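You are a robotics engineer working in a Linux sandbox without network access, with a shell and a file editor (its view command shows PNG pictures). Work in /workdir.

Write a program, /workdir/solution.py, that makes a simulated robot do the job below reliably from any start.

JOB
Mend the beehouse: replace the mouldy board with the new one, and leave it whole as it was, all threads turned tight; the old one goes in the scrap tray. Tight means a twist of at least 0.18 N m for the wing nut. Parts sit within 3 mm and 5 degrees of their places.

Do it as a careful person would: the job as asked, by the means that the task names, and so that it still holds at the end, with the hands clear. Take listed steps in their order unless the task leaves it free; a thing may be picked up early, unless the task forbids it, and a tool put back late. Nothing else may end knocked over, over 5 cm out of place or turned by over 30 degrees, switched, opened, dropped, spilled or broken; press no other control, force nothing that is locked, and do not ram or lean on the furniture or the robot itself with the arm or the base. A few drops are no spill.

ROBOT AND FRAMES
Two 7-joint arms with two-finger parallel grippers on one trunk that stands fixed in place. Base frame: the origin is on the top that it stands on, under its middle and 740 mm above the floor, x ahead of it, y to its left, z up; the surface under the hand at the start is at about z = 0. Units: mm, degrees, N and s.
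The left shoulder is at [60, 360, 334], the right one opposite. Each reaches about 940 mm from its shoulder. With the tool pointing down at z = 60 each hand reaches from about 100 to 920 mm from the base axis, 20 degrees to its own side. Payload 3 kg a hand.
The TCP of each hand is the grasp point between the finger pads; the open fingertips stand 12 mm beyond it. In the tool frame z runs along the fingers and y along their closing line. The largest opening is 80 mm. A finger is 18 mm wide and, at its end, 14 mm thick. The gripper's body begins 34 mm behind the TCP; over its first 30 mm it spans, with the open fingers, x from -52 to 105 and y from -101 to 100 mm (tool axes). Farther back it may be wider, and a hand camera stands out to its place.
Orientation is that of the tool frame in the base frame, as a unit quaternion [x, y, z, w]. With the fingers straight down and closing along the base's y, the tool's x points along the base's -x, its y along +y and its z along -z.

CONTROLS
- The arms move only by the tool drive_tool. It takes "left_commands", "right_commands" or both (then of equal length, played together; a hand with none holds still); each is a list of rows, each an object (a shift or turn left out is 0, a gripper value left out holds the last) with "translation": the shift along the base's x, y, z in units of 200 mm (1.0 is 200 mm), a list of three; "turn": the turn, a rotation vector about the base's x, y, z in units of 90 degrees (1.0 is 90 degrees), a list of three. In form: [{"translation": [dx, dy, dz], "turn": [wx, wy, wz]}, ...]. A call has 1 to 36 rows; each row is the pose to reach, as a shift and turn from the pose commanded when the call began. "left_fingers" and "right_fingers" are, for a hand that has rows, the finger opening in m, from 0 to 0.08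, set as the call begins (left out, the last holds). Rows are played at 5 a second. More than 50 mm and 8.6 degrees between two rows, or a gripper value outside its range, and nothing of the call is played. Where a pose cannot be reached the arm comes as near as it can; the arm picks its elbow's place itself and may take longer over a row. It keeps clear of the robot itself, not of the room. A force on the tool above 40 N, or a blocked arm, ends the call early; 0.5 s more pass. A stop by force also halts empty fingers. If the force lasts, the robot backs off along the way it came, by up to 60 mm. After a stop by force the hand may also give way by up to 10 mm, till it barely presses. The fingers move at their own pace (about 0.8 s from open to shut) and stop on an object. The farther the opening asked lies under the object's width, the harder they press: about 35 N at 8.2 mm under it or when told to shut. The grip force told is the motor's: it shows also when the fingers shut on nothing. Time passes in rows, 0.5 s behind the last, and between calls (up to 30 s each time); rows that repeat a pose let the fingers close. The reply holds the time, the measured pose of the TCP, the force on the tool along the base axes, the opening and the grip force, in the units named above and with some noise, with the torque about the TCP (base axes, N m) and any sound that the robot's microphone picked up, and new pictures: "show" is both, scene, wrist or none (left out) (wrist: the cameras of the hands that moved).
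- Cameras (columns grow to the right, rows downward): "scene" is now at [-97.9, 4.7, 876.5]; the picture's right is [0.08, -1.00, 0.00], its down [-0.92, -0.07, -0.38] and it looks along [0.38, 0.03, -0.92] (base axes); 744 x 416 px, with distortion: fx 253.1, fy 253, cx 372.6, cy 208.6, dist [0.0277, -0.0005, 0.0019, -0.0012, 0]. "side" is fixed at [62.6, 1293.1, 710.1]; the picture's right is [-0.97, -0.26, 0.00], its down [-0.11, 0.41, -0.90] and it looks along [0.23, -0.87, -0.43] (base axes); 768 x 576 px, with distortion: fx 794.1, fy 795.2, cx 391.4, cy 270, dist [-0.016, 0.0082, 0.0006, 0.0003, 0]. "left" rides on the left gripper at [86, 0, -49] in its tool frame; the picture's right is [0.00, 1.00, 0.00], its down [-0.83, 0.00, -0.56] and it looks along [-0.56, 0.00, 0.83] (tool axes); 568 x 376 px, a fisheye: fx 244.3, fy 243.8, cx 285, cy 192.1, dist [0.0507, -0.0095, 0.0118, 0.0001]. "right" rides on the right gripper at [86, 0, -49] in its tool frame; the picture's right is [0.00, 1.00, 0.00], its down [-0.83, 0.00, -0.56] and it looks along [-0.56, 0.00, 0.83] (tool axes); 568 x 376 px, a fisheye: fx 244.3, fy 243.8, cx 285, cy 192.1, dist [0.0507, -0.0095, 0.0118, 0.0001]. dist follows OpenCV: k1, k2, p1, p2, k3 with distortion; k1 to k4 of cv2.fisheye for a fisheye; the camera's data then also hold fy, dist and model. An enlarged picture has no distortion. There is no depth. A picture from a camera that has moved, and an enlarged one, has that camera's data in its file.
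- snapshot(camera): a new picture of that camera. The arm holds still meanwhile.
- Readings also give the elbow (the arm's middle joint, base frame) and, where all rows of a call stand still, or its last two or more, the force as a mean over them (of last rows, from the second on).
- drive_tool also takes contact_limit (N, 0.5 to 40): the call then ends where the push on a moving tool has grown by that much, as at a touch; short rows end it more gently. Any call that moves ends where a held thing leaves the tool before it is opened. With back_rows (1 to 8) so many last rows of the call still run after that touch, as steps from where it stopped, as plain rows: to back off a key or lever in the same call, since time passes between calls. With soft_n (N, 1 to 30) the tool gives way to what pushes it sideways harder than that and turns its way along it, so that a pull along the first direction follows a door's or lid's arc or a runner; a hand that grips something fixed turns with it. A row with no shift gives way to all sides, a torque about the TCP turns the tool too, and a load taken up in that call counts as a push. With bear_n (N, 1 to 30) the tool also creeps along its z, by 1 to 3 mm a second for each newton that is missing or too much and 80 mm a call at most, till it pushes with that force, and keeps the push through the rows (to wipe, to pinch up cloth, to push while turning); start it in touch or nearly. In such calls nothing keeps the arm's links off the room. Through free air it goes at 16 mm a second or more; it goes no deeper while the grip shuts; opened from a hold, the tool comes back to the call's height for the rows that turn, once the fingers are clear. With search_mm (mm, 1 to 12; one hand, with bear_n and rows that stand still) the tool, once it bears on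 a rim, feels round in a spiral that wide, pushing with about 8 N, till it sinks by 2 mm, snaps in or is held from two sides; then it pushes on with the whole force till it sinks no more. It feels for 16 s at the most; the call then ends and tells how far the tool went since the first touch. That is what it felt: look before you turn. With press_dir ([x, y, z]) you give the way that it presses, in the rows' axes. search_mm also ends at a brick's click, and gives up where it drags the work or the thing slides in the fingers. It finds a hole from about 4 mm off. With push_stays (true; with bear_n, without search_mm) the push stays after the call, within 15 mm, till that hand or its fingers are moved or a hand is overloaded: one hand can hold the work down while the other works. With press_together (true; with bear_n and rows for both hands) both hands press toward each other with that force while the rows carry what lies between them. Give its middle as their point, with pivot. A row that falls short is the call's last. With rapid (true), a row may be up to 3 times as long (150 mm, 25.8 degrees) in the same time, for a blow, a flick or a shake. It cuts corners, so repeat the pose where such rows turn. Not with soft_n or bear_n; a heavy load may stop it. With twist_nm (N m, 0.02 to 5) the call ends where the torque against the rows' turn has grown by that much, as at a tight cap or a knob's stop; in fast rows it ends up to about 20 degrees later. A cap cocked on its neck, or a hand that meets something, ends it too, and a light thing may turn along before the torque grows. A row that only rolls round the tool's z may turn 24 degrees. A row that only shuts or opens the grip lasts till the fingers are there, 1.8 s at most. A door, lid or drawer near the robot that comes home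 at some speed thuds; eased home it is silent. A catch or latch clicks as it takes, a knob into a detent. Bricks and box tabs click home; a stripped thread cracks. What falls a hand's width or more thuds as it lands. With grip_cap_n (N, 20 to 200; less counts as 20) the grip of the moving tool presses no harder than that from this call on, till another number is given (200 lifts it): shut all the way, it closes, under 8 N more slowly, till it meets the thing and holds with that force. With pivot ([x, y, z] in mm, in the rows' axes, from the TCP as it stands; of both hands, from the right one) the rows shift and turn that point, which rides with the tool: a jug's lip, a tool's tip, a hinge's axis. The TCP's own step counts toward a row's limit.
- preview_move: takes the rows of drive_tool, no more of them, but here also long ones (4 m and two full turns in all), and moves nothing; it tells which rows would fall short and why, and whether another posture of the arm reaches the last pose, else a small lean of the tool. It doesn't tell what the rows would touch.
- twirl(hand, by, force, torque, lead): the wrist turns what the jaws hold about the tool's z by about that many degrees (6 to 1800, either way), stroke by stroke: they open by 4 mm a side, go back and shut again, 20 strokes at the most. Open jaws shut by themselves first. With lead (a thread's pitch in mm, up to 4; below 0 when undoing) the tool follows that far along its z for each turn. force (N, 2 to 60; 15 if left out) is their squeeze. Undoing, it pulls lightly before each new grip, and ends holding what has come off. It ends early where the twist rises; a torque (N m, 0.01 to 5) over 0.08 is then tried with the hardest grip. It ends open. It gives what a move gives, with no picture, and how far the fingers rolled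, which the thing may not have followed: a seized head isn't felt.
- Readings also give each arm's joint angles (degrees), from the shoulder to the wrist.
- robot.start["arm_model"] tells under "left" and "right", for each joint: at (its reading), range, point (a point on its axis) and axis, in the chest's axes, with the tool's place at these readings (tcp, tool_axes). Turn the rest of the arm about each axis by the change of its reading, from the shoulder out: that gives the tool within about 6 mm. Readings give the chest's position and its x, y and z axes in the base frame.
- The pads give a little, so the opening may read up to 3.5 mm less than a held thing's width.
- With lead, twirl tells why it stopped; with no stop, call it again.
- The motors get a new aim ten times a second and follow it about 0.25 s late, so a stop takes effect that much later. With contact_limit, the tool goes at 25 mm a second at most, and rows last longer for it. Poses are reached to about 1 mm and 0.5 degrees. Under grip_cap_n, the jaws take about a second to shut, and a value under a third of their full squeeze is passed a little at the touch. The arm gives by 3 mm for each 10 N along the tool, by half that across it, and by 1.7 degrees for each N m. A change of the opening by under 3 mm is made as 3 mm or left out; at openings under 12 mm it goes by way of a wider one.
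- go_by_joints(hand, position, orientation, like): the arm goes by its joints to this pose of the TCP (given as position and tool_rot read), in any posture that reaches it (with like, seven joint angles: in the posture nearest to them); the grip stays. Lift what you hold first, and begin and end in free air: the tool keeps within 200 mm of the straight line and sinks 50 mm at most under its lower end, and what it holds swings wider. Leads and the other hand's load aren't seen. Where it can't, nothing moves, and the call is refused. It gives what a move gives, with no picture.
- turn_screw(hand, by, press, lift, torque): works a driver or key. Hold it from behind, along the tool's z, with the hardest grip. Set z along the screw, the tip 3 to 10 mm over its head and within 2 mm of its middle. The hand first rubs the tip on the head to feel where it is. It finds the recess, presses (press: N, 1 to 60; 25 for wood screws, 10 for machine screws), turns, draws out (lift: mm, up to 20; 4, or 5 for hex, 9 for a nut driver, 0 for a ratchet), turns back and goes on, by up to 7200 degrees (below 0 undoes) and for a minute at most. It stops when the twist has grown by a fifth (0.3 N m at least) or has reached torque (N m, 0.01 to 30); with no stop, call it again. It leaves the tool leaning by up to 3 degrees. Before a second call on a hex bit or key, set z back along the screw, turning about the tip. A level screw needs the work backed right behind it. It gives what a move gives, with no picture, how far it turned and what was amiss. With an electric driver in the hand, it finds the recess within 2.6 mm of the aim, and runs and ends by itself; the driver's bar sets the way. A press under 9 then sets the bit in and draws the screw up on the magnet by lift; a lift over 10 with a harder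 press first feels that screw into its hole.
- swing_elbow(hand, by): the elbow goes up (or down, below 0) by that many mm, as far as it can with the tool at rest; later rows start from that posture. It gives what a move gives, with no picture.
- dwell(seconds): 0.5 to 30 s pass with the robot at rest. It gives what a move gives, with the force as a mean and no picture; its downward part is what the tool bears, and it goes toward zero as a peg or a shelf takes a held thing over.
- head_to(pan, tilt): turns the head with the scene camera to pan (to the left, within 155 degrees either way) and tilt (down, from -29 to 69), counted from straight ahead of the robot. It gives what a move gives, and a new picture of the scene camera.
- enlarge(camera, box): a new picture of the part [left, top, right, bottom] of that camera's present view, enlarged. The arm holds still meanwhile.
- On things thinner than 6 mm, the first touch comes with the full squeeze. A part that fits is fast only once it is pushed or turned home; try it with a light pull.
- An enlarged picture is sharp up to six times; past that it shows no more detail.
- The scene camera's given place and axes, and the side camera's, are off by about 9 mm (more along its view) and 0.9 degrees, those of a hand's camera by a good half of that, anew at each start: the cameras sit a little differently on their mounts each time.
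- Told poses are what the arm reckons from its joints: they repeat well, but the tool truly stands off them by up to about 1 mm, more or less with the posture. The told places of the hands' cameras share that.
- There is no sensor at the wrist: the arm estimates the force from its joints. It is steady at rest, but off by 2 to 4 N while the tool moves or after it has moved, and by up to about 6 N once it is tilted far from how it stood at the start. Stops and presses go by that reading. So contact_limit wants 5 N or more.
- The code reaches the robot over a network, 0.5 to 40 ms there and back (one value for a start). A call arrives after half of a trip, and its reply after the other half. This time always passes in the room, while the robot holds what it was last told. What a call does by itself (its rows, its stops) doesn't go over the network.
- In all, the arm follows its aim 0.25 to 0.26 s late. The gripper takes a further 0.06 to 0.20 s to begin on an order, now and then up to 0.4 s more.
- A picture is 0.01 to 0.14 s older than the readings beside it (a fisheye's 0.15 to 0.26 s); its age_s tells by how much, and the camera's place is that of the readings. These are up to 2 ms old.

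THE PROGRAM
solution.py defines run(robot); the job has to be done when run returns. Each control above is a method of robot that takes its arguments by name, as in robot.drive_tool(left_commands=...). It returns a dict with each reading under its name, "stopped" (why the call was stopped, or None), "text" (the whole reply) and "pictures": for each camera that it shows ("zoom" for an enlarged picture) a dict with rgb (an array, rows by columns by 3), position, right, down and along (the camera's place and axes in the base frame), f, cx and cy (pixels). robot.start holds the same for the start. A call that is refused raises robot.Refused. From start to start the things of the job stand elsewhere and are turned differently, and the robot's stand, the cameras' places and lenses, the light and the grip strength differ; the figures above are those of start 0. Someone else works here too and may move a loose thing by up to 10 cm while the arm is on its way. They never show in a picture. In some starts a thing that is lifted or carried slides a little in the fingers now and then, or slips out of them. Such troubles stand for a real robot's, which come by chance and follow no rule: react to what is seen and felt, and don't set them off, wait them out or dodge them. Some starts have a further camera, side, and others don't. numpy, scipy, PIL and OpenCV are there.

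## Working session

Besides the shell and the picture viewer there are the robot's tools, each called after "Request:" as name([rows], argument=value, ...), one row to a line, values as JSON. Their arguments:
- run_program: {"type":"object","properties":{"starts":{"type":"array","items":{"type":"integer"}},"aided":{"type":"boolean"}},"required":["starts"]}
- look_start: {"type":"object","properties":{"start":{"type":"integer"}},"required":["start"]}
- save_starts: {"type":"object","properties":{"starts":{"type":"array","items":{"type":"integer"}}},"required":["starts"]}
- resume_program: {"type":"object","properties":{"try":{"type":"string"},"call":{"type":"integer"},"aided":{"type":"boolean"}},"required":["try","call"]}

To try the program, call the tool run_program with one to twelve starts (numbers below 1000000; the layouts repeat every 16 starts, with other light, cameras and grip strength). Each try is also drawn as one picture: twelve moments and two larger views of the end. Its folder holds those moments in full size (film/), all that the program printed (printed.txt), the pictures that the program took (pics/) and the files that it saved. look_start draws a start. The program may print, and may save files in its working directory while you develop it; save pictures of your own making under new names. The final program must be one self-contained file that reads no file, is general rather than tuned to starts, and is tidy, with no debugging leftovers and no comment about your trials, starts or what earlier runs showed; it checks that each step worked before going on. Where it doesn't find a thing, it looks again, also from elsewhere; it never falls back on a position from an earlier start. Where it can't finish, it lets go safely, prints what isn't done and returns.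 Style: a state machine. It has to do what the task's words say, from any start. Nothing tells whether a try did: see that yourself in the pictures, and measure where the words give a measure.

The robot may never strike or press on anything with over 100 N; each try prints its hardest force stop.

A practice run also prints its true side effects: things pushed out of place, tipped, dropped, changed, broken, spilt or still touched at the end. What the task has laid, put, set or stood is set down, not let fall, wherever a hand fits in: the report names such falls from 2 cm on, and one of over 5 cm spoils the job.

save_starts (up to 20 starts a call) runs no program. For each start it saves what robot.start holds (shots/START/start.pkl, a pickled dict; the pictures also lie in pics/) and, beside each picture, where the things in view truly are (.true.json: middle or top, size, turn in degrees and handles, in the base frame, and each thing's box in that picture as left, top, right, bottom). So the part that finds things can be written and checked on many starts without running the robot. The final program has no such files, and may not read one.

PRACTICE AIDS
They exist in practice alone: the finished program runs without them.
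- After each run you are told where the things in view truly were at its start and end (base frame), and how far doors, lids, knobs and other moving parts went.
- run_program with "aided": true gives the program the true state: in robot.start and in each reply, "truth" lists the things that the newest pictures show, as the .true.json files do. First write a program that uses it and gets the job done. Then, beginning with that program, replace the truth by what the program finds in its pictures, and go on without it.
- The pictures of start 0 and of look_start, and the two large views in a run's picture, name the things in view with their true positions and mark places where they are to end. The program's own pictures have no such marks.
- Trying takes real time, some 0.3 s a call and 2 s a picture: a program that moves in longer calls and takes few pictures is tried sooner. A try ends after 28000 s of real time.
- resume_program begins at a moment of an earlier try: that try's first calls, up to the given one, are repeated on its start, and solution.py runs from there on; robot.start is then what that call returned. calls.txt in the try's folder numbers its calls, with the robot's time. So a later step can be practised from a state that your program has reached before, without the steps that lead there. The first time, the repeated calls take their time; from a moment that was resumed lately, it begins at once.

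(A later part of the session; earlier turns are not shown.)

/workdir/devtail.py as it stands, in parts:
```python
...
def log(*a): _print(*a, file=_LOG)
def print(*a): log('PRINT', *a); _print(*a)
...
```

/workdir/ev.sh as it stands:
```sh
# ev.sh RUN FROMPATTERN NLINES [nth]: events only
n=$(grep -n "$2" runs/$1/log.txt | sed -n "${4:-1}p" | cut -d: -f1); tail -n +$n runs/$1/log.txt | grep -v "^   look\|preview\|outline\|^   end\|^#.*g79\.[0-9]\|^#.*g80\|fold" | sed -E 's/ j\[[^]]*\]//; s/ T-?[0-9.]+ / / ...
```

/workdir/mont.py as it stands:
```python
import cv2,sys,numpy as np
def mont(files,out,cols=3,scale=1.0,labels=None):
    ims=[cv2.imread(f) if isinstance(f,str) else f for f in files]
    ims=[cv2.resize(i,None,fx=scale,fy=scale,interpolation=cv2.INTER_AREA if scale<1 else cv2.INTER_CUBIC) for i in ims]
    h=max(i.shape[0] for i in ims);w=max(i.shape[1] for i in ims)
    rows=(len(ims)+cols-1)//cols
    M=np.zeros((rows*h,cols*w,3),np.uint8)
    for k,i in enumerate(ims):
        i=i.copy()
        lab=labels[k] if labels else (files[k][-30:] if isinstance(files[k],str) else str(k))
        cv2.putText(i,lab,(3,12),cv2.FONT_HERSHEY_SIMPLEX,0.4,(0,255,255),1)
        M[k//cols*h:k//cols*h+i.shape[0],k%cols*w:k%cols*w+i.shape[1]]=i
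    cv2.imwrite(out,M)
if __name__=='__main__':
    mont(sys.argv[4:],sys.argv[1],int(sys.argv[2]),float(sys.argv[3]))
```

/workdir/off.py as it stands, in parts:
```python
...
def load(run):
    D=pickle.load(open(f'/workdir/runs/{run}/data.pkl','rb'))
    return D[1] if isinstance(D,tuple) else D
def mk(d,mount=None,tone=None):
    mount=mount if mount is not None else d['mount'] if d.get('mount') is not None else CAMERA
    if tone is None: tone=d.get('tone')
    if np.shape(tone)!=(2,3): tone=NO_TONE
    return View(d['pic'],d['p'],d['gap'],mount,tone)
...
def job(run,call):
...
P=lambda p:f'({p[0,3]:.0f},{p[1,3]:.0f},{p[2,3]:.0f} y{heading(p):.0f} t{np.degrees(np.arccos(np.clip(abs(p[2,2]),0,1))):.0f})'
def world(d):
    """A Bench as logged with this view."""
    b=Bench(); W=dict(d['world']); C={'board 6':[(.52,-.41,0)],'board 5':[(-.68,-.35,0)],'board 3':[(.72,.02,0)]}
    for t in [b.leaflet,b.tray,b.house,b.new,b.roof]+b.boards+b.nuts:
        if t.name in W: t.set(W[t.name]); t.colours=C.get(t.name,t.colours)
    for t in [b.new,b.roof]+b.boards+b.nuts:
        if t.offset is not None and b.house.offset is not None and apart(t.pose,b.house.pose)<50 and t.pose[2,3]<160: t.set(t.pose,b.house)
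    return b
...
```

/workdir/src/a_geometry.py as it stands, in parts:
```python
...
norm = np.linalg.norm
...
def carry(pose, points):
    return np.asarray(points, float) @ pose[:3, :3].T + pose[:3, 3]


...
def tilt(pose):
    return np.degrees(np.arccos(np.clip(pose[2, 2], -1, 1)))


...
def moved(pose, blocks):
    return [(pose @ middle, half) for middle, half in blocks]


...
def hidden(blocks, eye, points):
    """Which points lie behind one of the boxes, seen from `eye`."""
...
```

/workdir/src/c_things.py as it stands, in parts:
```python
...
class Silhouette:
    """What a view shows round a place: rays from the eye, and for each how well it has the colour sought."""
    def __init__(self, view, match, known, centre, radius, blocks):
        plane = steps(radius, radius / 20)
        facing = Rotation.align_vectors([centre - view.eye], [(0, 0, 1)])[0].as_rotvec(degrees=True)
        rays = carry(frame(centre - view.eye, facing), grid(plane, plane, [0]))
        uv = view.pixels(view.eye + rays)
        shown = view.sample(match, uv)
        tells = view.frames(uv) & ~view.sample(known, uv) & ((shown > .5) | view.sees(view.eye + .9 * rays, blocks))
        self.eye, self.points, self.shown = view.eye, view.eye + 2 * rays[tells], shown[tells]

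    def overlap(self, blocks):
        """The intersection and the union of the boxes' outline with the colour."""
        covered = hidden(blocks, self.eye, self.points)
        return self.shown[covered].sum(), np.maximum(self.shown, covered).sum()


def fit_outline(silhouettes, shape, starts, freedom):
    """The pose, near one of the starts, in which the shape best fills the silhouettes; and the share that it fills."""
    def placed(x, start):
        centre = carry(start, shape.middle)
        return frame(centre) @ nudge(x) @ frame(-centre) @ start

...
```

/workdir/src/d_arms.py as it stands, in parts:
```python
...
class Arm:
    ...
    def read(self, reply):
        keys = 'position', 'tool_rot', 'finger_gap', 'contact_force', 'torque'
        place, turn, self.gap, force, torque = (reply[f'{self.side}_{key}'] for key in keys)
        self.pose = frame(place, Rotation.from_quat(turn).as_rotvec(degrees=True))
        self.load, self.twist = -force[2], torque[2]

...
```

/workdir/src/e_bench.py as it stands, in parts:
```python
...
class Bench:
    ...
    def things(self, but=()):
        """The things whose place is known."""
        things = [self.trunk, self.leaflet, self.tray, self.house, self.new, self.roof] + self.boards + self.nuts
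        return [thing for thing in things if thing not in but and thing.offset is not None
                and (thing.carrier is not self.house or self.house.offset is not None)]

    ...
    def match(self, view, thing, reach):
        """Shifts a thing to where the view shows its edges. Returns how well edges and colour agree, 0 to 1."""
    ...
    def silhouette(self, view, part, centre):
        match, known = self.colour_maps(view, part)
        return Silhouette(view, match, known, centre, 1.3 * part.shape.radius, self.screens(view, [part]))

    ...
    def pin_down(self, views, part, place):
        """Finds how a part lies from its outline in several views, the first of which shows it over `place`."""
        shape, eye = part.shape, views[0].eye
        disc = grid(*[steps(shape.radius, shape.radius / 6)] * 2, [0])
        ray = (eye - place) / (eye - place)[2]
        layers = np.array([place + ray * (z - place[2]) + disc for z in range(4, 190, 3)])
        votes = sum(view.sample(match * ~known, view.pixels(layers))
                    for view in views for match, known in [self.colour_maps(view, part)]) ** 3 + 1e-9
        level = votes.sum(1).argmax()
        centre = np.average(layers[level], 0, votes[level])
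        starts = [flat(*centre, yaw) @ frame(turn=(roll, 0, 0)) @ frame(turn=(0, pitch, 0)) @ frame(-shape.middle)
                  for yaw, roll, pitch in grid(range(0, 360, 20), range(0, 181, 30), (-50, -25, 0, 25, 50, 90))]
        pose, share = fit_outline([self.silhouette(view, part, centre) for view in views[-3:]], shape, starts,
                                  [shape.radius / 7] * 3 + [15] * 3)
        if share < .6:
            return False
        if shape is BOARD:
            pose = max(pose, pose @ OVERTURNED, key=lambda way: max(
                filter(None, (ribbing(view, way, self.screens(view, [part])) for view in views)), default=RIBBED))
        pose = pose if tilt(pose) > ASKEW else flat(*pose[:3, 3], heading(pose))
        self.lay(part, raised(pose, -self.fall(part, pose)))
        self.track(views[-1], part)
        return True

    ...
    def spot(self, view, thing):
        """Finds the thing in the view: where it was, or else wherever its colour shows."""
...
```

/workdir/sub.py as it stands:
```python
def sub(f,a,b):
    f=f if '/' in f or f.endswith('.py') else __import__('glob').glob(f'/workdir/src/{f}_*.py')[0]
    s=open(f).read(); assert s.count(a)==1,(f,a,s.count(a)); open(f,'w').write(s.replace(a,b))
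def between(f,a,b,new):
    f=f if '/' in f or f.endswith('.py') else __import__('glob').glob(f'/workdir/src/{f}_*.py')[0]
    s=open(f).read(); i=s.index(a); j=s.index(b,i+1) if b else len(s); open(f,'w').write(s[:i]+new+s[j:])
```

```bash
cd /workdir && W=170 ./ev.sh 036_start57 "DROP far" 70; grep -n "outline\|patches\|PIN" runs/036_start57/log.txt | head -50
```

```text
DROP far wing nut [611.7 -212.3 214.7 -157.5]
#150 298.9 r n2 [612.3 -212.7 243.4] 22 F[-0 -2 0] g0.0 
PRINT Mishap: dropped on purpose
== recover at call 150
> clear right
> trace far wing nut
> locate far wing nut
 patches [ 617.6 -210.5]
 PIN far wing nut False [612.4 -212.8 0.0 -157.5] tilt0 err[0.4 -0.8 0.0 22.5] tilt0
 patches
 patches [ 613.8 -210.6] [153.3 40.6] [ 84. 195.4]
 track far wing nut False [109.3 142.1 47.9 93.4] err[-433.3 381.9 37.5 20.4] tilt0
 PIN far wing nut True [109.3 142.1 47.9 93.4] tilt92 err[-433.3 381.9 37.5 20.4] tilt0
> relay far wing nut
> seize right far wing nut 
#193 359.9 r n25 [107.7 152.0 99.4] 90 F[0 -2 0] g46.1 
 track far wing nut False [109.3 142.1 47.9 93.4] err[-433.3 381.9 37.5 20.4] tilt0
 seek False 0.0
PRINT Mishap: the far wing nut is not where it was
== recover at call 194
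> clear right
#196 365.4 r n17 [108.4 151.7 230.4] 90 F[0 -1 -2] g58.0 
> trace far wing nut
> locate far wing nut
 patches
 patches [ 614.9 -209.5]
 PIN far wing nut False [109.3 142.1 47.9 93.4] tilt92 err[-433.3 381.9 37.5 20.4] tilt0
 patches
 patches [ 83.3 194.2] [153.1 39.7] [ 614.4 -210. ]
 track far wing nut False [78.6 196.0 7.6 118.4] err[-456.8 424.3 5.7 45.4] tilt0
 PIN far wing nut True [78.6 196.0 7.6 118.4] tilt36 err[-456.8 424.3 5.7 45.4] tilt0
> relay far wing nut
== unscrew at call 253
== unstack at call 253
> seize right roof 
#255 425.8 r n22 [235.4 69.9 195.0] 0 F[0 -1 1] g60.0 
 track beehouse True 0.84 [235.4 69.6 0.0 -0.1] err[-0.6 0.6 -70.0 -0.1] tilt0
#257 427.1 r n2 [235.4 68.9 172.2] 0 F[0 -1 -1] g60.0 
#258 429.4 r n9 [235.5 68.9 150.1] 0 F[0 0 -0] g60.0 
#259 430.7 r n2 [235.5 69.0 150.3] 0 F[0 0 0] g23.6 
#260 433.4 r n11 [234.8 69.5 215.0] 0 F[1 -0 -3] g23.6 
 fit [ 0.1 -0. 0.3] [ 0.1 -0.5 -0. ] 0.91
 hold roof [-0.1 -0. 31.7] err[-0.3 -0.6 0.3 0.2] tilt0
> bring right 
#263 438.7 r n19 [270.3 -110.1 76.6] 90 F[0 -0 -0] g23.6 
 fit [-0.1 0.1 0.3] [ 0.1 -0.1 0.1] 0.8
 hold roof [-0.1 0. 31.4] err[-0.6 -0.3 1.2 0.1] tilt0
> set_down right 
#265 442.3 r n16 [270.0 -109.5 31.9] 90 F[-0 -0 -0] g23.6 row 13 (right touch
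 lower 0.5
#266 444.4 r n6 [269.9 -109.9 77.2] 90 F[-1 0 -0] g59.7 
 track roof True 1.05 [270.0 -109.4 0.0 90.1] err[-0.0 0.6 0.0 0.1] tilt0
== unstack at call 267
> view_house
 track beehouse True 0.79 [235.2 69.2 0.0 0.0] err[-0.8 0.2 -70.0 0.0] tilt0
 examine board 6 False [[0.64, -0.45, 0.0]]
> seize right board 6 
#272 451.4 r n7 [222.9 68.9 161.5] -0 F[0 0 -0] g68.7 
 track beehouse True 0.75 [235.1 69.3 0.0 -0.1] err[-0.9 0.3 -70.0 -0.1] tilt0
#274 452.9 r n2 [221.6 69.6 138.1] -0 F[-0 -0 0] g68.7 
#275 455.2 r n9 [222.4 69.3 115.8] -0 F[-1 -1 -0] g68.7 
#276 456.9 r n2 [222.3 69.3 115.7] -0 F[-1 -1 -0] g57.5 
#277 459.2 r n9 [222.2 69.1 182.1] -0 F[0 0 -2] g57.5 
DROP board 6 [234.9 69.1 168.1 -0.1]
#280 462.9 r n2 [222.0 69.3 193.6] -0 F[-1 -0 1] g0.0 
PRINT Mishap: dropped on purpose
== recover at call 280
> clear right
#282 465.6 r n7 [222.5 69.6 229.8] 0 F[-0 -0 -0] g0.0 
> trace board 6
101:   patches [ 475.1 -140.5] [274.8 127.9]
111:   outline 3 [473.0 -140.8 3.5 106.2] tilt1 0.79
113:   PIN near wing nut True [472.3 -141.0 0.0 105.9] tilt0 err[-0.7 -0.0 0.0 0.9] tilt0
193:   patches [ 617.6 -210.5]
197:   outline 2 [610.0 -213.3 6.1 168.6] tilt44 0.58
198:   PIN far wing nut False [612.4 -212.8 0.0 -157.5] tilt0 err[0.4 -0.8 0.0 22.5] tilt0
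203:   patches
208:   patches [ 613.8 -210.6] [153.3  40.6] [ 84.  195.4]
218:   outline 3 [109.3 142.1 47.9 93.4] tilt92 0.66
219:   outline 1 [109.3 142.1 47.9 93.4] tilt92 -0.01
221:   PIN far wing nut True [109.3 142.1 47.9 93.4] tilt92 err[-433.3 381.9 37.5 20.4] tilt0
234:   outline 1 [109.3 142.1 47.9 93.4] tilt92 -0.01
245:   patches
248:   patches [ 614.9 -209.5]
252:   outline 2 [610.8 -214.8 3.8 169.5] tilt46 0.60
253:   PIN far wing nut False [109.3 142.1 47.9 93.4] tilt92 err[-433.3 381.9 37.5 20.4] tilt0
258:   patches
263:   patches [ 83.3 194.2] [153.1  39.7] [ 614.4 -210. ]
297:   outline 3 [78.6 196.0 4.6 118.4] tilt36 0.74
298:   outline 1 [78.6 196.0 7.6 118.4] tilt36 -0.00
300:   PIN far wing nut True [78.6 196.0 7.6 118.4] tilt36 err[-456.8 424.3 5.7 45.4] tilt0
359:   patches
362:   patches
367:   patches [240.3  96.6] [228.  -93.3]
379:   outline 3 [275.4 -94.9 8.8 -104.8] tilt36 0.23
380:   PIN board 6 False [235.1 69.3 161.0 -0.1] tilt0 err[0.1 0.3 59.0 -0.1] tilt0
390:   outline 3 [252.4 -124.2 -4.3 90.7] tilt16 0.39
391:   PIN board 6 False [235.1 69.3 161.0 -0.1] tilt0 err[0.1 0.3 59.0 -0.1] tilt0
394:   patches [ 237.5 -141.7]
404:   outline 3 [252.5 -121.7 -5.8 89.4] tilt17 0.39
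405:   PIN board 6 False [235.1 69.3 161.0 -0.1] tilt0 err[0.1 0.3 59.0 -0.1] tilt0
408:   patches
411:   patches [311.2  39.8] [277.8  -7.8] [298.4 -67.8] [ 244.7 -144.3]
421:   outline 3 [272.5 -103.0 9.6 69.9] tilt13 0.27
422:   PIN board 6 False [235.1 69.3 161.0 -0.1] tilt0 err[0.1 0.3 59.0 -0.1] tilt0
432:   outline 3 [246.9 -149.7 -15.4 -86.0] tilt66 0.32
433:   PIN board 6 False [235.1 69.3 161.0 -0.1] tilt0 err[0.1 0.3 59.0 -0.1] tilt0
443:   outline 3 [278.0 -109.5 6.5 -102.9] tilt25 0.25
444:   PIN board 6 False [235.1 69.3 161.0 -0.1] tilt0 err[0.1 0.3 59.0 -0.1] tilt0
447:   patches [ 241.4 -136.2]
450:   patches
455:   patches
488:   patches [258.8 -52.7]
498:   outline 3 [252.6 -44.2 31.5 156.1] tilt20 0.79
499:   outline 1 [252.3 -45.9 26.9 155.9] tilt20 0.79
501:   PIN board 6 True [252.3 -45.9 26.9 155.9] tilt20 err[-0.3 -2.5 -0.6 178.9] tilt20
506:   outline 1 [256.7 -45.8 26.9 155.2] tilt20 0.77
535:   patches [ 394.4 -105.4] [ 243.6 -129.7]
545:   outline 3 [392.9 -105.8 2.8 60.5] tilt0 0.79
548:   PIN board 6 True [392.3 -106.0 0.0 -119.7] tilt0 err[-0.7 0.0 0.0 0.3] tilt0
```

```bash
cd /workdir && cat off.py t26.py; ls runs | tail -30; cat runs/036_start57/printed.txt | head -40
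```

```text
import glob,pickle,sys,time
for f in sorted(glob.glob('/workdir/src/[a-h]_*.py')): exec(compile(open(f).read(),f,'exec'))
from mont import mont
np.set_printoptions(precision=2,suppress=True,linewidth=190)
def load(run):
    D=pickle.load(open(f'/workdir/runs/{run}/data.pkl','rb'))
    return D[1] if isinstance(D,tuple) else D
def mk(d,mount=None,tone=None):
    mount=mount if mount is not None else d['mount'] if d.get('mount') is not None else CAMERA
    if tone is None: tone=d.get('tone')
    if np.shape(tone)!=(2,3): tone=NO_TONE
    return View(d['pic'],d['p'],d['gap'],mount,tone)
def tones(D):
    T={}
    for d in D:
        if d['side'] not in T and d['mount'] is not None and d['pic'].get('model')=='fisheye' and d['p'][2]>300: T[d['side']]=bench_tone(mk(d,tone=0))
    for d in D: d['tone']=T.get(d['side'],T['right'])
    return D
def draw(v,E,scale=1,im=None,col=(255,255,0),camera=None):
    if im is None: im=cv2.resize(v.picture['rgb'][...,::-1].copy(),None,fx=scale,fy=scale,interpolation=cv2.INTER_CUBIC)
    for u in v.pixels(E[:,:3],camera):
        if np.abs(u).max()<3000: cv2.circle(im,(int(((u[0]+.5)*scale-.5)*16),int(((u[1]+.5)*scale-.5)*16)),12,col,-1,cv2.LINE_AA,4)
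    return im
def ortho(v,pose,hx,hy,res=.25,tick=10):
    g=grid(steps(hy,res)[::-1],steps(hx,res))[:,::-1]; n=len(steps(hy,res))
    uv=v.pixels(carry(pose,np.c_[g,0*g[:,0]])).reshape(n,-1,2).astype(np.float32)
    im=cv2.remap(v.picture['rgb'][...,::-1].copy(),uv,None,cv2.INTER_CUBIC)
    im=(255*(im/255)**.7).astype(np.uint8)
    for x in np.arange(-(hx//tick)*tick,hx,tick):
        for y in np.arange(-(hy//tick)*tick,hy,tick):
            cv2.drawMarker(im,(round((x+hx)/res),round((hy-y)/res)),(255,255,0) if x and y else (0,0,255),cv2.MARKER_CROSS,3)
    return im
sh=lambda n:NUT if 'nut' in n else ROOF if n=='roof' else FOOT if n=='beehouse' else TRAY if 'tray' in n else BOARD if 'board' in n else LEAFLET if 'leaf' in n else TRUNK
TN={'board 6':'orange','board 5':'green','roof':'nest roof','board 4':'mouldy','board 3':'red','beehouse':'slate','near wing nut':'wing','far wing nut':'wing'}
def okay(d,n,tol=3):
    W=dict(d['world'])
    if n not in W: return False
    t=[t for t in d['truth'] or [] if t['name'].startswith(TN.get(n,n))]
    return any(norm(np.array(q.get('centre',q.get('top'))[:2])-W[n][:2,3])<tol for q in t)
class FakeRobot:
    def preview_move(s,**k): return {'text':''}
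    class Refused(Exception): pass
    def go_by_joints(s,**k): raise s.Refused()
def job(run,call):
    G=globals()
    class U(pickle.Unpickler):
        def persistent_load(s,k): return FakeRobot() if k=='robot' else G[k]
        def find_class(s,m,n): return FakeRobot.Refused if 'Refused' in n else super().find_class(m,n)
    J=U(open(f'/workdir/runs/{run}/job_{call}.pkl','rb')).load()
    if not hasattr(J.bench,'mouldy'):
        J.bench.mouldy=J.mouldy
        if J.mouldy: J.mouldy.colours=J.mouldy.colours[:2]
    return J,J.bench,J.hands
P=lambda p:f'({p[0,3]:.0f},{p[1,3]:.0f},{p[2,3]:.0f} y{heading(p):.0f} t{np.degrees(np.arccos(np.clip(abs(p[2,2]),0,1))):.0f})'
def world(d):
    """A Bench as logged with this view."""
    b=Bench(); W=dict(d['world']); C={'board 6':[(.52,-.41,0)],'board 5':[(-.68,-.35,0)],'board 3':[(.72,.02,0)]}
    for t in [b.leaflet,b.tray,b.house,b.new,b.roof]+b.boards+b.nuts:
        if t.name in W: t.set(W[t.name]); t.colours=C.get(t.name,t.colours)
    for t in [b.new,b.roof]+b.boards+b.nuts:
        if t.offset is not None and b.house.offset is not None and apart(t.pose,b.house.pose)<50 and t.pose[2,3]<160: t.set(t.pose,b.house)
    return b
def truebench(d):
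    b=Bench(); T=d['truth']
    g=lambda k:[t for t in T if t['name'].startswith(k) and 'centre' in t]
    def put(th,k):
        if g(k): t=g(k)[0]; th.set(flat(*t['centre'][:2],0,wrap(t['yaw']+90,360 if th.shape is BOARD else 180)))
    put(b.house,'slate'); put(b.tray,'scrap'); put(b.new,'new'); put(b.leaflet,'leaf')
    if b.leaflet.offset is None:
        W=dict(d['world'])
    return b
from off import *
def pics(items,cols=3,scale=1):
    ims=[]
    for r,k in items:
        im=cv2.resize(load(r)[k]['pic']['rgb'][...,::-1].copy(),None,fx=scale,fy=scale); f=min(376*scale/im.shape[0],568*scale/im.shape[1]); im=cv2.resize(im,None,fx=f,fy=f); im=cv2.copyMakeBorder(im,0,int(376*scale)-im.shape[0],0,int(568*scale)-im.shape[1],0); cv2.putText(im,f'{r[9:]}:{k}',(5,20),0,.6,(255,255,255),2); ims.append(im)
    while len(ims)%cols: ims.append(ims[0]*0)
    cv2.imwrite('v/a.png',np.vstack([np.hstack(ims[i:i+cols]) for i in range(0,len(ims),cols)]))
if __name__=='__main__': pics([(a.split(':')[0] if '_' in a else sys.argv[1]+'_start'+a.split(':')[0],int(a.split(':')[1])) for a in sys.argv[2:]])
029_start49
029_start50
029_start51
029_start52
029_start53
029_start54
029_start55
030_start46
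031_start49
032_start51
033_start54
034_start53
035_start56
035_start57
035_start58
035_start59
035_start60
035_start61
035_start62
035_start63
035_start64
035_start65
035_start66
035_start67
036_start56
036_start57
036_start63
036_start64
036_start65
036_start67
DROP near wing nut [472.9 -140.6 222.6 105.2]
Mishap: dropped on purpose
DROP far wing nut [611.7 -212.3 214.7 -157.5]
Mishap: dropped on purpose
Mishap: the far wing nut is not where it was
DROP board 6 [234.9 69.1 168.1 -0.1]
Mishap: dropped on purpose
Mishap: the board 6 is not to be found
Mishap: the right hand was stopped in row 4 (right hand): the held thing left the tool; the commanded pose is now the measured one
Mishap: the board 6 has slipped
Mishap: no hand can get at the new board
Mishap: no hand can get at the new board
Mishap: no hand can get at the new board
Not done: the roof is not in its place; the board 6 is not in its place; the board 5 is not in its place; the new board is not in its place; the near wing nut is not known to be tight; the far wing nut is not known to be tight
```

```bash
cd /workdir && sed -n 185,200p runs/036_start57/log.txt | cut -c1-150; grep -n "look" runs/036_start57/log.txt | sed -n 18,34p
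```

```text
#150 298.9 r n2 [612.3 -212.7 243.4] 22 F[-0 -2 0] T0.22 g0.0 j[-99 -26 110 118 30 56 -28]  
PRINT Mishap: dropped on purpose
== recover at call 150
> clear right
> trace far wing nut
> locate far wing nut
#153 303.7 r n14 [260.1 0.4 399.9] 0 F[-0 -0 -1] T0.06 g80.1 j[-76 33 144 135 -19 74 78]  
   look 25 #154
   patches [ 617.6 -210.5]
#156 307.8 r n16 [617.5 -210.9 150.6] -40 F[-0 -1 -1] T0.02 g80.1 j[-113 -32 126 119 37 46 31]  
   look 26 #157
   look 27 #158
   outline 2 [610.0 -213.3 6.1 168.6] tilt44 0.58
   PIN far wing nut False [612.4 -212.8 0.0 -157.5] tilt0 err[0.4 -0.8 0.0 22.5] tilt0
#160 319.3 r n19 [299.9 -599.4 519.7] -0 F[-0 -1 0] T0.18 g80.1 j[-68 -40 16 126 10 93 -56]  
#161 fold [-1.9, 1.3, -53.8, 89.8, 1.0, 89.5, -0.6]
110:   look 17 #90
117:   look 18 #94
123:   look 19 #99
127:   look 20 #102
133:   look 21 #105
138:   look 22 #108
141:   look 23 #111
178:   look 24 #145
192:   look 25 #154
195:   look 26 #157
196:   look 27 #158
202:   look 28 #164
207:   look 29 #170
210:   look 30 #173
211:   look 31 #174
213:   look 32 #177
214:   look 33 #178
```

```bash
cd /workdir && python t26.py 036 57:25 57:26 57:27 57:31 57:33 57:35
```

```text
(no output)
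```

View /workdir/v/a.png

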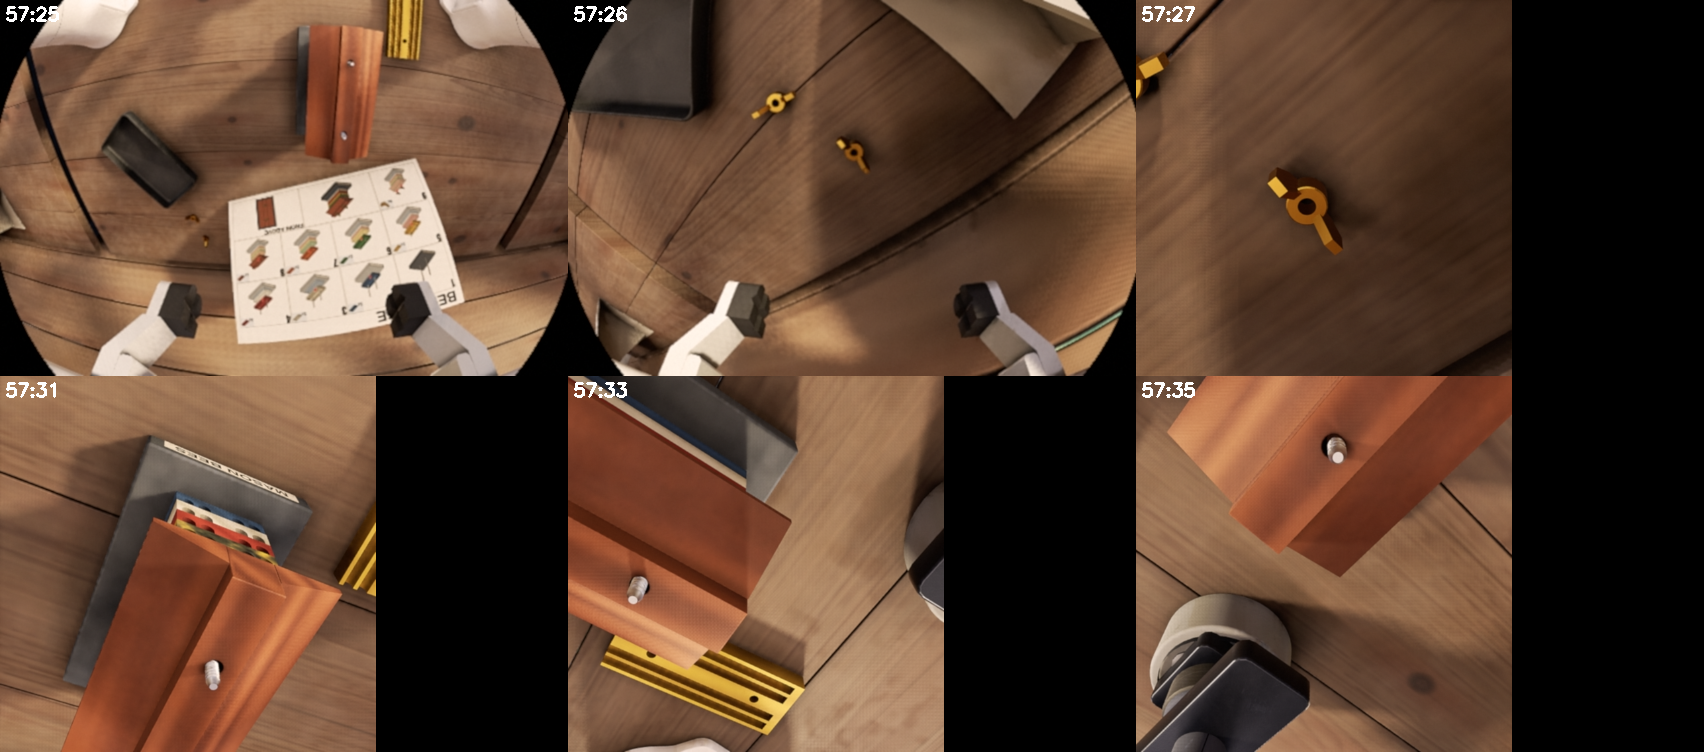

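```bash
cd /workdir && cp -r src src_bak_036 && cat > e.py <<'EOF'
from sub import *
sub('c','''        self.eye, self.points, self.shown = view.eye, view.eye + 2 * rays[tells], shown[tells]

    def overlap(self, blocks):
        """The intersection and the union of the boxes' outline with the colour."""
        covered = hidden(blocks, self.eye, self.points)
        return self.shown[covered].sum(), np.maximum(self.shown, covered).sum()
''','''        self.eye, self.points, self.shown = view.eye, view.eye + 2 * rays[tells], shown[tells]
        self.blind = view.eye + 2 * rays[~tells]

    def overlap(self, blocks):
        """The intersection and the union of the boxes' outline with the colour."""
        covered = hidden(blocks, self.eye, self.points)
        return self.shown[covered].sum(), np.maximum(self.shown, covered).sum()

    def evidence(self, blocks):
        """The share of the boxes' whole outline that is seen to have the colour."""
        whole = hidden(blocks, self.eye, np.vstack([self.points, self.blind])).sum()
        return self.overlap(blocks)[0] / max(whole, 1)
''')
sub('e','''        pose, share = fit_outline([self.silhouette(view, part, centre) for view in views[-3:]], shape, starts,
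                                  [shape.radius / 7] * 3 + [15] * 3)
        if share < .6:
            return False
''','''        silhouettes = [self.silhouette(view, part, centre) for view in views[-3:]]
        pose, share = fit_outline(silhouettes, shape, starts, [shape.radius / 7] * 3 + [15] * 3)
        if share < .6 or max(silhouette.evidence(moved(pose, shape.blocks)) for silhouette in silhouettes) < .4:
            return self.spot(views[-1], part)
''')
EOF
python e.py && cat > t58.py <<'EOF'
from off import *
import sys
ev=Silhouette.evidence
def e2(s,b):
    r=ev(s,b); print('   evidence %.2f'%r); return r
Silhouette.evidence=e2
fo=fit_outline
def fit_outline(*a):
    r=fo(*a); print('   outline',P(r[0]),'%.2f'%r[1]); return r
def pin(run,ks,name,place):
    D=load(run); b=world(D[ks[0]]); part=next(t for t in b.things() if t.name==name)
    r=b.pin_down([mk(D[k]) for k in ks],part,np.array([*place,10.]))
    print(run,ks,r,P(part.pose))
if __name__=='__main__':
    pin('036_start57',[25,27],'far wing nut',(617.6,-210.5))
    pin('036_start57',[29,31,33,35],'far wing nut',(153.3,40.6))
EOF
python t58.py; sed -n 240,300p runs/036_start57/log.txt | grep "look\|patches"
```

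```text
036_start57 [25, 27] True (613,-213,0 y-180 t0)
   evidence 0.15
   evidence 0.00
   evidence 0.00
036_start57 [29, 31, 33, 35] False (612,-213,0 y-158 t0)
   look 37 #199
   patches
   look 38 #202
   patches [ 614.9 -209.5]
   look 39 #205
   look 40 #206
   look 41 #212
   patches
   look 42 #218
   patches [ 83.3 194.2] [153.1  39.7] [ 614.4 -210. ]
   look 43 #225
   look 44 #226
   look 45 #232
   look 46 #233
```

```bash
cd /workdir && cat > t59.py <<'EOF'
from off import *
import re,glob,sys
for run in sorted(glob.glob('runs/03[5-6]_*'))+sorted(glob.glob('runs/029_*')):
    run=run[5:]
    try: L=open(f'runs/{run}/log.txt').read().split('\n'); D=load(run)
    except Exception as e: continue
    looks=[]
    for l in L:
        m=re.match(r'   look (\d+)',l)
        if m: looks.append(int(m[1]))
        m=re.match(r'   PIN (.*) True \[(.*?)\] tilt(\d+) (.*)',l)
        if m:
            name=m[1]
            nxt=looks[-1]+1
            if nxt>=len(D): continue
            ks=[k for k in looks[-6:] if D[k]['pic'].get('model')!='fisheye']
            if not ks: continue
            W=dict(D[nxt]['world'])
            if name not in W: continue
            pose=W[name]
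            if norm(pose[:3,3]-np.array(m[2].split()[:3],float))>3: continue
            b=world(D[ks[-1]]); part=next(t for t in b.things() if t.name==name)
            if name=='board 4':
                js=sorted(int(f.split('_')[-1][:-4]) for f in glob.glob(f'runs/{run}/job_*.pkl'))
                J,bb,h=job(run,js[-1]); part.colours=bb.boards[3].colours; b.mouldy=part
            if not part.colours: continue
            c=carry(pose,part.shape.middle)
            print(run,name,m[3],m[4][:34],[round(float(b.silhouette(mk(D[k]),part,c).evidence(moved(pose,part.shape.blocks))),2) for k in ks])
EOF
timeout 550 python t59.py
```

```text
035_start56 near wing nut 0 err[-0.5 -0.4 0.0 0.1] tilt0 [0.81, 0.49, 0.8]
035_start56 far wing nut 0 err[-0.4 0.2 0.0 0.4] tilt0 [0.71, 0.76, 0.5]
035_start57 near wing nut 0 err[-0.8 -0.1 -0.0 -0.1] tilt0 [0.75, 0.76, 0.88]
035_start57 far wing nut 119 err[-1.0 -0.0 0.1 4.2] tilt120 [0.89, 0.89, 0.97]
035_start57 far wing nut 92 err[0.1 0.6 0.5 -80.3] tilt90 [0.95, 0.86, 0.78]
035_start57 far wing nut 0 err[0.1 0.2 0.0 -0.9] tilt0 [0.71, 0.58, 0.76]
035_start57 far wing nut 0 err[-0.0 0.1 0.0 -0.2] tilt0 [0.65, 0.62, 0.75]
035_start57 new board 0 err[-0.3 -1.3 0.0 0.6] tilt0 [0.95, 0.95, 0.94]
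035_start57 new board 0 err[0.3 -1.3 0.0 0.6] tilt0 [0.96, 0.94, 0.95]
035_start57 new board 0 err[0.2 -1.3 0.0 0.6] tilt0 [0.98, 0.97, 0.97]
035_start57 new board 0 err[0.5 -1.2 0.0 0.6] tilt0 [0.98, 0.96, 0.94]
035_start57 new board 0 err[0.1 -1.1 0.0 0.6] tilt0 [0.98, 0.95, 0.98]
035_start57 new board 0 err[0.1 -1.2 -0.0 0.6] tilt0 [0.97, 0.94, 0.96]
035_start57 new board 0 err[0.1 -1.2 0.0 0.6] tilt0 [0.97, 0.95, 0.97]
035_start58 far wing nut 0 err[-1.0 -0.8 -0.0 0.1] tilt0 [0.66, 0.68, 0.55]
035_start59 roof 0 err[-0.3 -0.6 3.0 -0.2] tilt4 [0.94, 0.96, 0.96]
035_start59 roof 0 err[-0.6 0.2 0.0 0.2] tilt0 [0.98, 0.99, 0.94]
035_start59 board 5 0 err[-1.2 -0.7 4.7 0.2] tilt8 [0.83, 0.82, 0.81]
035_start59 board 5 0 err[-0.8 -0.5 5.0 -0.0] tilt8 [0.87, 0.81, 0.82]
035_start59 board 5 0 err[-0.6 -1.2 5.3 0.0] tilt8 [0.84, 0.76, 0.75]
035_start59 board 5 0 err[-0.9 -1.1 6.1 -0.4] tilt8 [0.81, 0.75, 0.66]
035_start59 board 5 8 err[0.7 -0.1 0.5 -0.3] tilt8 [0.9, 0.79, 0.68]
035_start59 far wing nut 0 err[0.8 -1.1 0.0 -0.3] tilt0 [0.74, 0.43, 0.71]
035_start60 far wing nut 90 err[-1.9 0.0 0.4 -88.4] tilt90 [0.79, 0.85, 0.92]
035_start60 far wing nut 87 err[-2.0 0.7 0.8 -78.9] tilt90 [0.91, 0.8, 0.94]
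035_start60 far wing nut 0 err[-0.7 0.3 -0.0 -0.2] tilt0 [0.72, 0.43, 0.66]
035_start60 board 5 0 err[0.8 0.4 4.2 -0.2] tilt9 [0.9, 0.82, 0.88]
035_start60 board 5 0 err[-0.8 0.4 -0.0 0.5] tilt0 [0.95, 0.98, 0.8]
035_start62 board 5 0 err[-0.5 0.1 0.0 0.1] tilt0 [0.98, 0.99, 0.9]
035_start63 board 4 21 err[107.2 147.3 15.0 8.6] tilt0 [0.0, 0.19, 0.0]
035_start63 board 4 52 err[193.2 566.9 168.0 -68.3] tilt0 [0.0, 0.0, 0.0]
035_start63 board 4 39 err[-166.8 235.8 17.3 14.3] tilt0 [0.01, 0.04, 0.0]
035_start63 board 4 20 err[-250.4 273.8 310.2 31.3] tilt0 [0.0, 0.0, 0.0]
035_start63 board 4 0 err[-167.3 235.3 24.7 12.0] tilt0 [0.0, 0.03]
035_start63 board 4 99 err[-157.0 221.2 32.3 178.6] tilt0 [0.01, 0.07, 0.0]
035_start63 board 4 130 err[-272.5 545.6 219.6 -75.4] tilt [0.0, 0.0, 0.0]
035_start63 board 4 17 err[-333.2 538.6 215.0 138.5] tilt [0.0, 0.0]
035_start63 board 4 42 err[-345.4 356.8 135.6 34.5] tilt0 [0.0, 0.0]
035_start64 far wing nut 0 err[0.6 -0.2 0.0 -1.1] tilt0 [0.53, 0.4, 0.59]
035_start64 roof 0 err[-0.7 0.4 0.0 -0.3] tilt0 [0.96, 0.87, 0.96]
035_start65 board 4 0 err[1.3 0.7 1.3 0.5] tilt6 [0.92, 0.87, 0.9]
035_start67 roof 0 err[1.0 -0.1 -0.0 0.2] tilt0 [0.99, 0.99, 0.94]
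035_start67 board 4 26 err[308.8 229.8 26.7 147.7] tilt0 [0.0, 0.0, 0.0]
035_start67 board 4 0 err[-239.4 544.7 18.1 -79.8] tilt0 [0.0, 0.0, 0.0]
035_start67 board 4 22 err[-234.5 542.3 36.3 -87.0] tilt0 [0.0, 0.0]
035_start67 board 4 0 err[-231.7 501.7 70.7 105.8] tilt0 [0.0, 0.0]
035_start67 board 4 19 err[-230.6 477.1 36.3 -172.6] tilt [0.0]
035_start67 board 4 18 err[-232.3 542.4 22.8 -87.9] tilt0 [0.0]
036_start56 near wing nut 121 err[-0.5 -0.2 0.2 1.1] tilt120 [0.89, 0.97, 0.96]
036_start56 near wing nut 123 err[-0.1 -0.2 0.7 -0.2] tilt120 [0.94, 0.96, 0.95]
036_start56 near wing nut 0 err[-1.0 0.0 0.0 -0.2] tilt0 [0.84, 0.73, 0.7]
036_start56 board 4 0 err[0.2 -1.7 1.2 -0.3] tilt10 [0.78, 0.75, 0.79]
036_start56 board 4 0 err[0.0 -1.9 1.1 -0.2] tilt10 [0.8, 0.74, 0.8]
036_start56 board 4 0 err[0.2 -1.6 1.0 -0.2] tilt10 [0.8, 0.74, 0.8]
036_start56 board 4 0 err[0.2 -1.6 1.2 -0.2] tilt10 [0.79, 0.73, 0.8]
036_start56 board 4 9 err[1.1 -0.8 -1.0 1.1] tilt10 [0.79, 0.75, 0.82]
036_start57 near wing nut 0 err[-0.7 -0.0 0.0 0.9] tilt0 [0.73, 0.77, 0.73]
036_start57 far wing nut 92 err[-433.3 381.9 37.5 20.4] tilt0 [0.0, 0.28, 0.0]
036_start57 far wing nut 36 err[-456.8 424.3 5.7 45.4] tilt0 [0.0, 0.0]
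036_start57 board 6 20 err[-0.3 -2.5 -0.6 178.9] tilt20 [0.45, 0.32, 0.27]
036_start57 board 6 0 err[-0.7 0.0 0.0 0.3] tilt0 [0.96, 0.91, 0.8]
036_start57 new board 0 err[0.0 -1.4 0.0 0.6] tilt0 [0.81, 0.86, 0.89]
036_start63 board 4 0 err[0.2 -0.7 0.0 -0.1] tilt0 [0.98, 0.98, 0.98]
036_start63 board 5 0 err[-0.6 -0.2 0.0 -0.4] tilt0 [0.99, 0.99]
036_start63 roof 0 err[0.1 -0.8 0.0 0.3] tilt0 [0.97, 0.98, 0.96]
036_start64 far wing nut 0 err[0.0 -0.3 0.0 0.0] tilt0 [0.88, 0.71, 0.58]
036_start64 roof 0 err[0.2 0.4 0.0 -0.3] tilt0 [0.95, 0.93, 0.98]
036_start65 board 4 0 err[1.6 0.2 3.4 -1.3] tilt6 [0.88, 0.85, 0.86]
036_start65 board 4 0 err[0.4 -0.3 3.6 0.2] tilt6 [0.88, 0.84, 0.84]
036_start65 board 4 0 err[1.6 0.1 4.2 -1.3] tilt6 [0.87, 0.83, 0.86]
036_start65 board 4 0 err[0.4 -0.4 3.7 -179.5] tilt6 [0.89, 0.85, 0.87]
036_start65 board 4 0 err[-0.1 -0.3 4.1 -0.8] tilt6 [0.89, 0.84, 0.86]
036_start65 board 4 0 err[0.2 -0.7 3.6 0.3] tilt6 [0.89, 0.85, 0.87]
036_start65 board 4 0 err[1.8 0.1 4.2 -1.3] tilt6 [0.88, 0.84, 0.89]
036_start67 roof 0 err[0.7 -0.3 -0.0 -0.2] tilt0 [0.99, 0.99, 0.95]
036_start67 new board 15 err[-0.5 0.3 -0.3 0.8] tilt16 [0.96, 0.98, 0.99]
036_start67 board 6 0 err[1.1 0.4 0.0 0.1] tilt0 [0.86, 0.64, 0.74]
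029_start44 board 6 0 err[0.9 -0.1 0.0 -0.5] tilt0 [0.97, 0.98, 0.79]
029_start45 board 4 8 err[-0.5 0.4 0.2 -178.8] tilt172 [0.87, 0.97, 0.94]
029_start45 board 4 0 err[0.3 0.1 -0.0 179.5] tilt180 [0.96, 0.99, 0.95]
029_start46 new board 0 err[-0.2 -0.2 0.0 179.9] tilt180 [0.95, 0.94, 0.95]
029_start46 near wing nut 0 err[0.0 0.4 0.0 -0.6] tilt0 [0.8, 0.52, 0.77]
029_start46 new board 0 err[0.1 0.1 0.0 179.7] tilt180 [0.91, 0.91, 0.95]
029_start46 new board 0 err[-0.6 0.8 0.0 179.8] tilt180 [0.96, 0.97, 0.93]
029_start46 new board 0 err[-0.4 0.6 -0.0 179.8] tilt180 [0.95, 0.93, 0.97]
029_start46 new board 0 err[-0.7 0.6 0.0 179.7] tilt180 [0.85, 0.95, 0.92]
029_start46 new board 0 err[0.3 -0.1 0.0 179.8] tilt180 [0.93, 0.77, 0.96]
029_start46 new board 0 err[-0.5 0.1 -0.0 0.0] tilt180 [0.94, 0.95, 0.98]
029_start46 new board 0 err[0.2 0.3 0.0 -179.9] tilt180 [0.98, 0.96, 0.97]
029_start47 board 5 0 err[-0.3 0.2 0.0 0.0] tilt0 [0.97, 0.98, 0.82]
029_start48 new board 0 err[-0.3 0.2 0.0 -0.0] tilt0 [0.9, 0.6, 0.71]
029_start48 new board 0 err[0.1 0.8 5.9 1.2] tilt9 [0.85, 0.83, 0.67]
029_start48 new board 8 err[-0.0 0.6 -1.1 0.7] tilt9 [0.95, 0.96, 0.74]
029_start48 new board 0 err[0.0 0.6 0.0 0.4] tilt0 [0.95, 0.86, 0.67]
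029_start48 roof 0 err[2.1 0.4 -0.0 0.3] tilt0 [0.98, 0.98, 0.97]
029_start51 new board 24 err[0.3 -1.3 -0.6 0.1] tilt27 [0.96, 0.96, 0.97]
029_start51 new board 26 err[0.2 -0.5 0.4 0.0] tilt26 [0.96, 0.98, 0.96]
029_start51 new board 25 err[0.1 -0.5 0.9 0.6] tilt26 [0.96, 0.97, 0.96]
029_start51 new board 24 err[0.7 0.1 7.1 0.7] tilt26 [0.94, 0.95, 0.93]
029_start51 new board 26 err[0.3 -0.9 0.2 0.6] tilt26 [0.96, 0.97, 0.96]
029_start51 new board 25 err[0.0 -0.5 0.3 0.5] tilt26 [0.95, 0.98, 0.97]
029_start51 new board 25 err[0.5 -1.1 1.3 1.6] tilt26 [0.95, 0.97, 0.95]
029_start52 far wing nut 0 err[-0.3 -0.3 0.0 -0.6] tilt0 [0.81, 0.59, 0.79]
029_start52 roof 0 err[0.6 0.2 0.0 0.2] tilt0 [0.97, 0.99, 0.99]
029_start52 new board 0 err[-0.5 -0.1 0.0 -0.5] tilt0 [0.98, 0.98, 0.94]
029_start52 board 6 0 err[-0.2 0.8 0.0 -0.8] tilt0 [0.97, 0.97, 0.84]
029_start53 roof 0 err[0.1 1.2 0.0 0.2] tilt0 [0.97, 0.98, 0.96]
029_start53 board 5 0 err[0.8 -0.6 0.0 179.7] tilt180 [0.99, 0.97, 0.98]
029_start53 board 5 0 err[0.3 -0.9 0.0 0.1] tilt180 [0.96, 0.98, 0.97]
029_start53 new board 0 err[-0.9 -0.4 0.0 -0.4] tilt0 [0.93, 0.94, 0.93]
029_start53 board 5 0 err[-1.7 -0.2 0.0 -0.2] tilt180 [0.99, 0.99, 0.98]
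029_start53 board 5 0 err[-1.5 -0.0 0.0 0.4] tilt180 [0.99, 0.99, 0.99]
029_start54 board 6 25 err[7.0 15.4 -120.6 175.8] tilt0 [0.01, 0.86, 0.0]
029_start55 new board 0 err[-0.5 0.4 0.0 0.1] tilt0 [0.95, 0.98, 0.96]
029_start55 far wing nut 92 err[0.2 0.4 0.3 -83.3] tilt90 [0.87, 0.87, 0.57]
029_start55 far wing nut 93 err[0.6 0.0 0.4 -78.8] tilt90 [0.95, 0.94, 0.77]
029_start55 far wing nut 0 err[0.0 -0.0 0.0 0.2] tilt0 [0.77, 0.77, 0.57]
```

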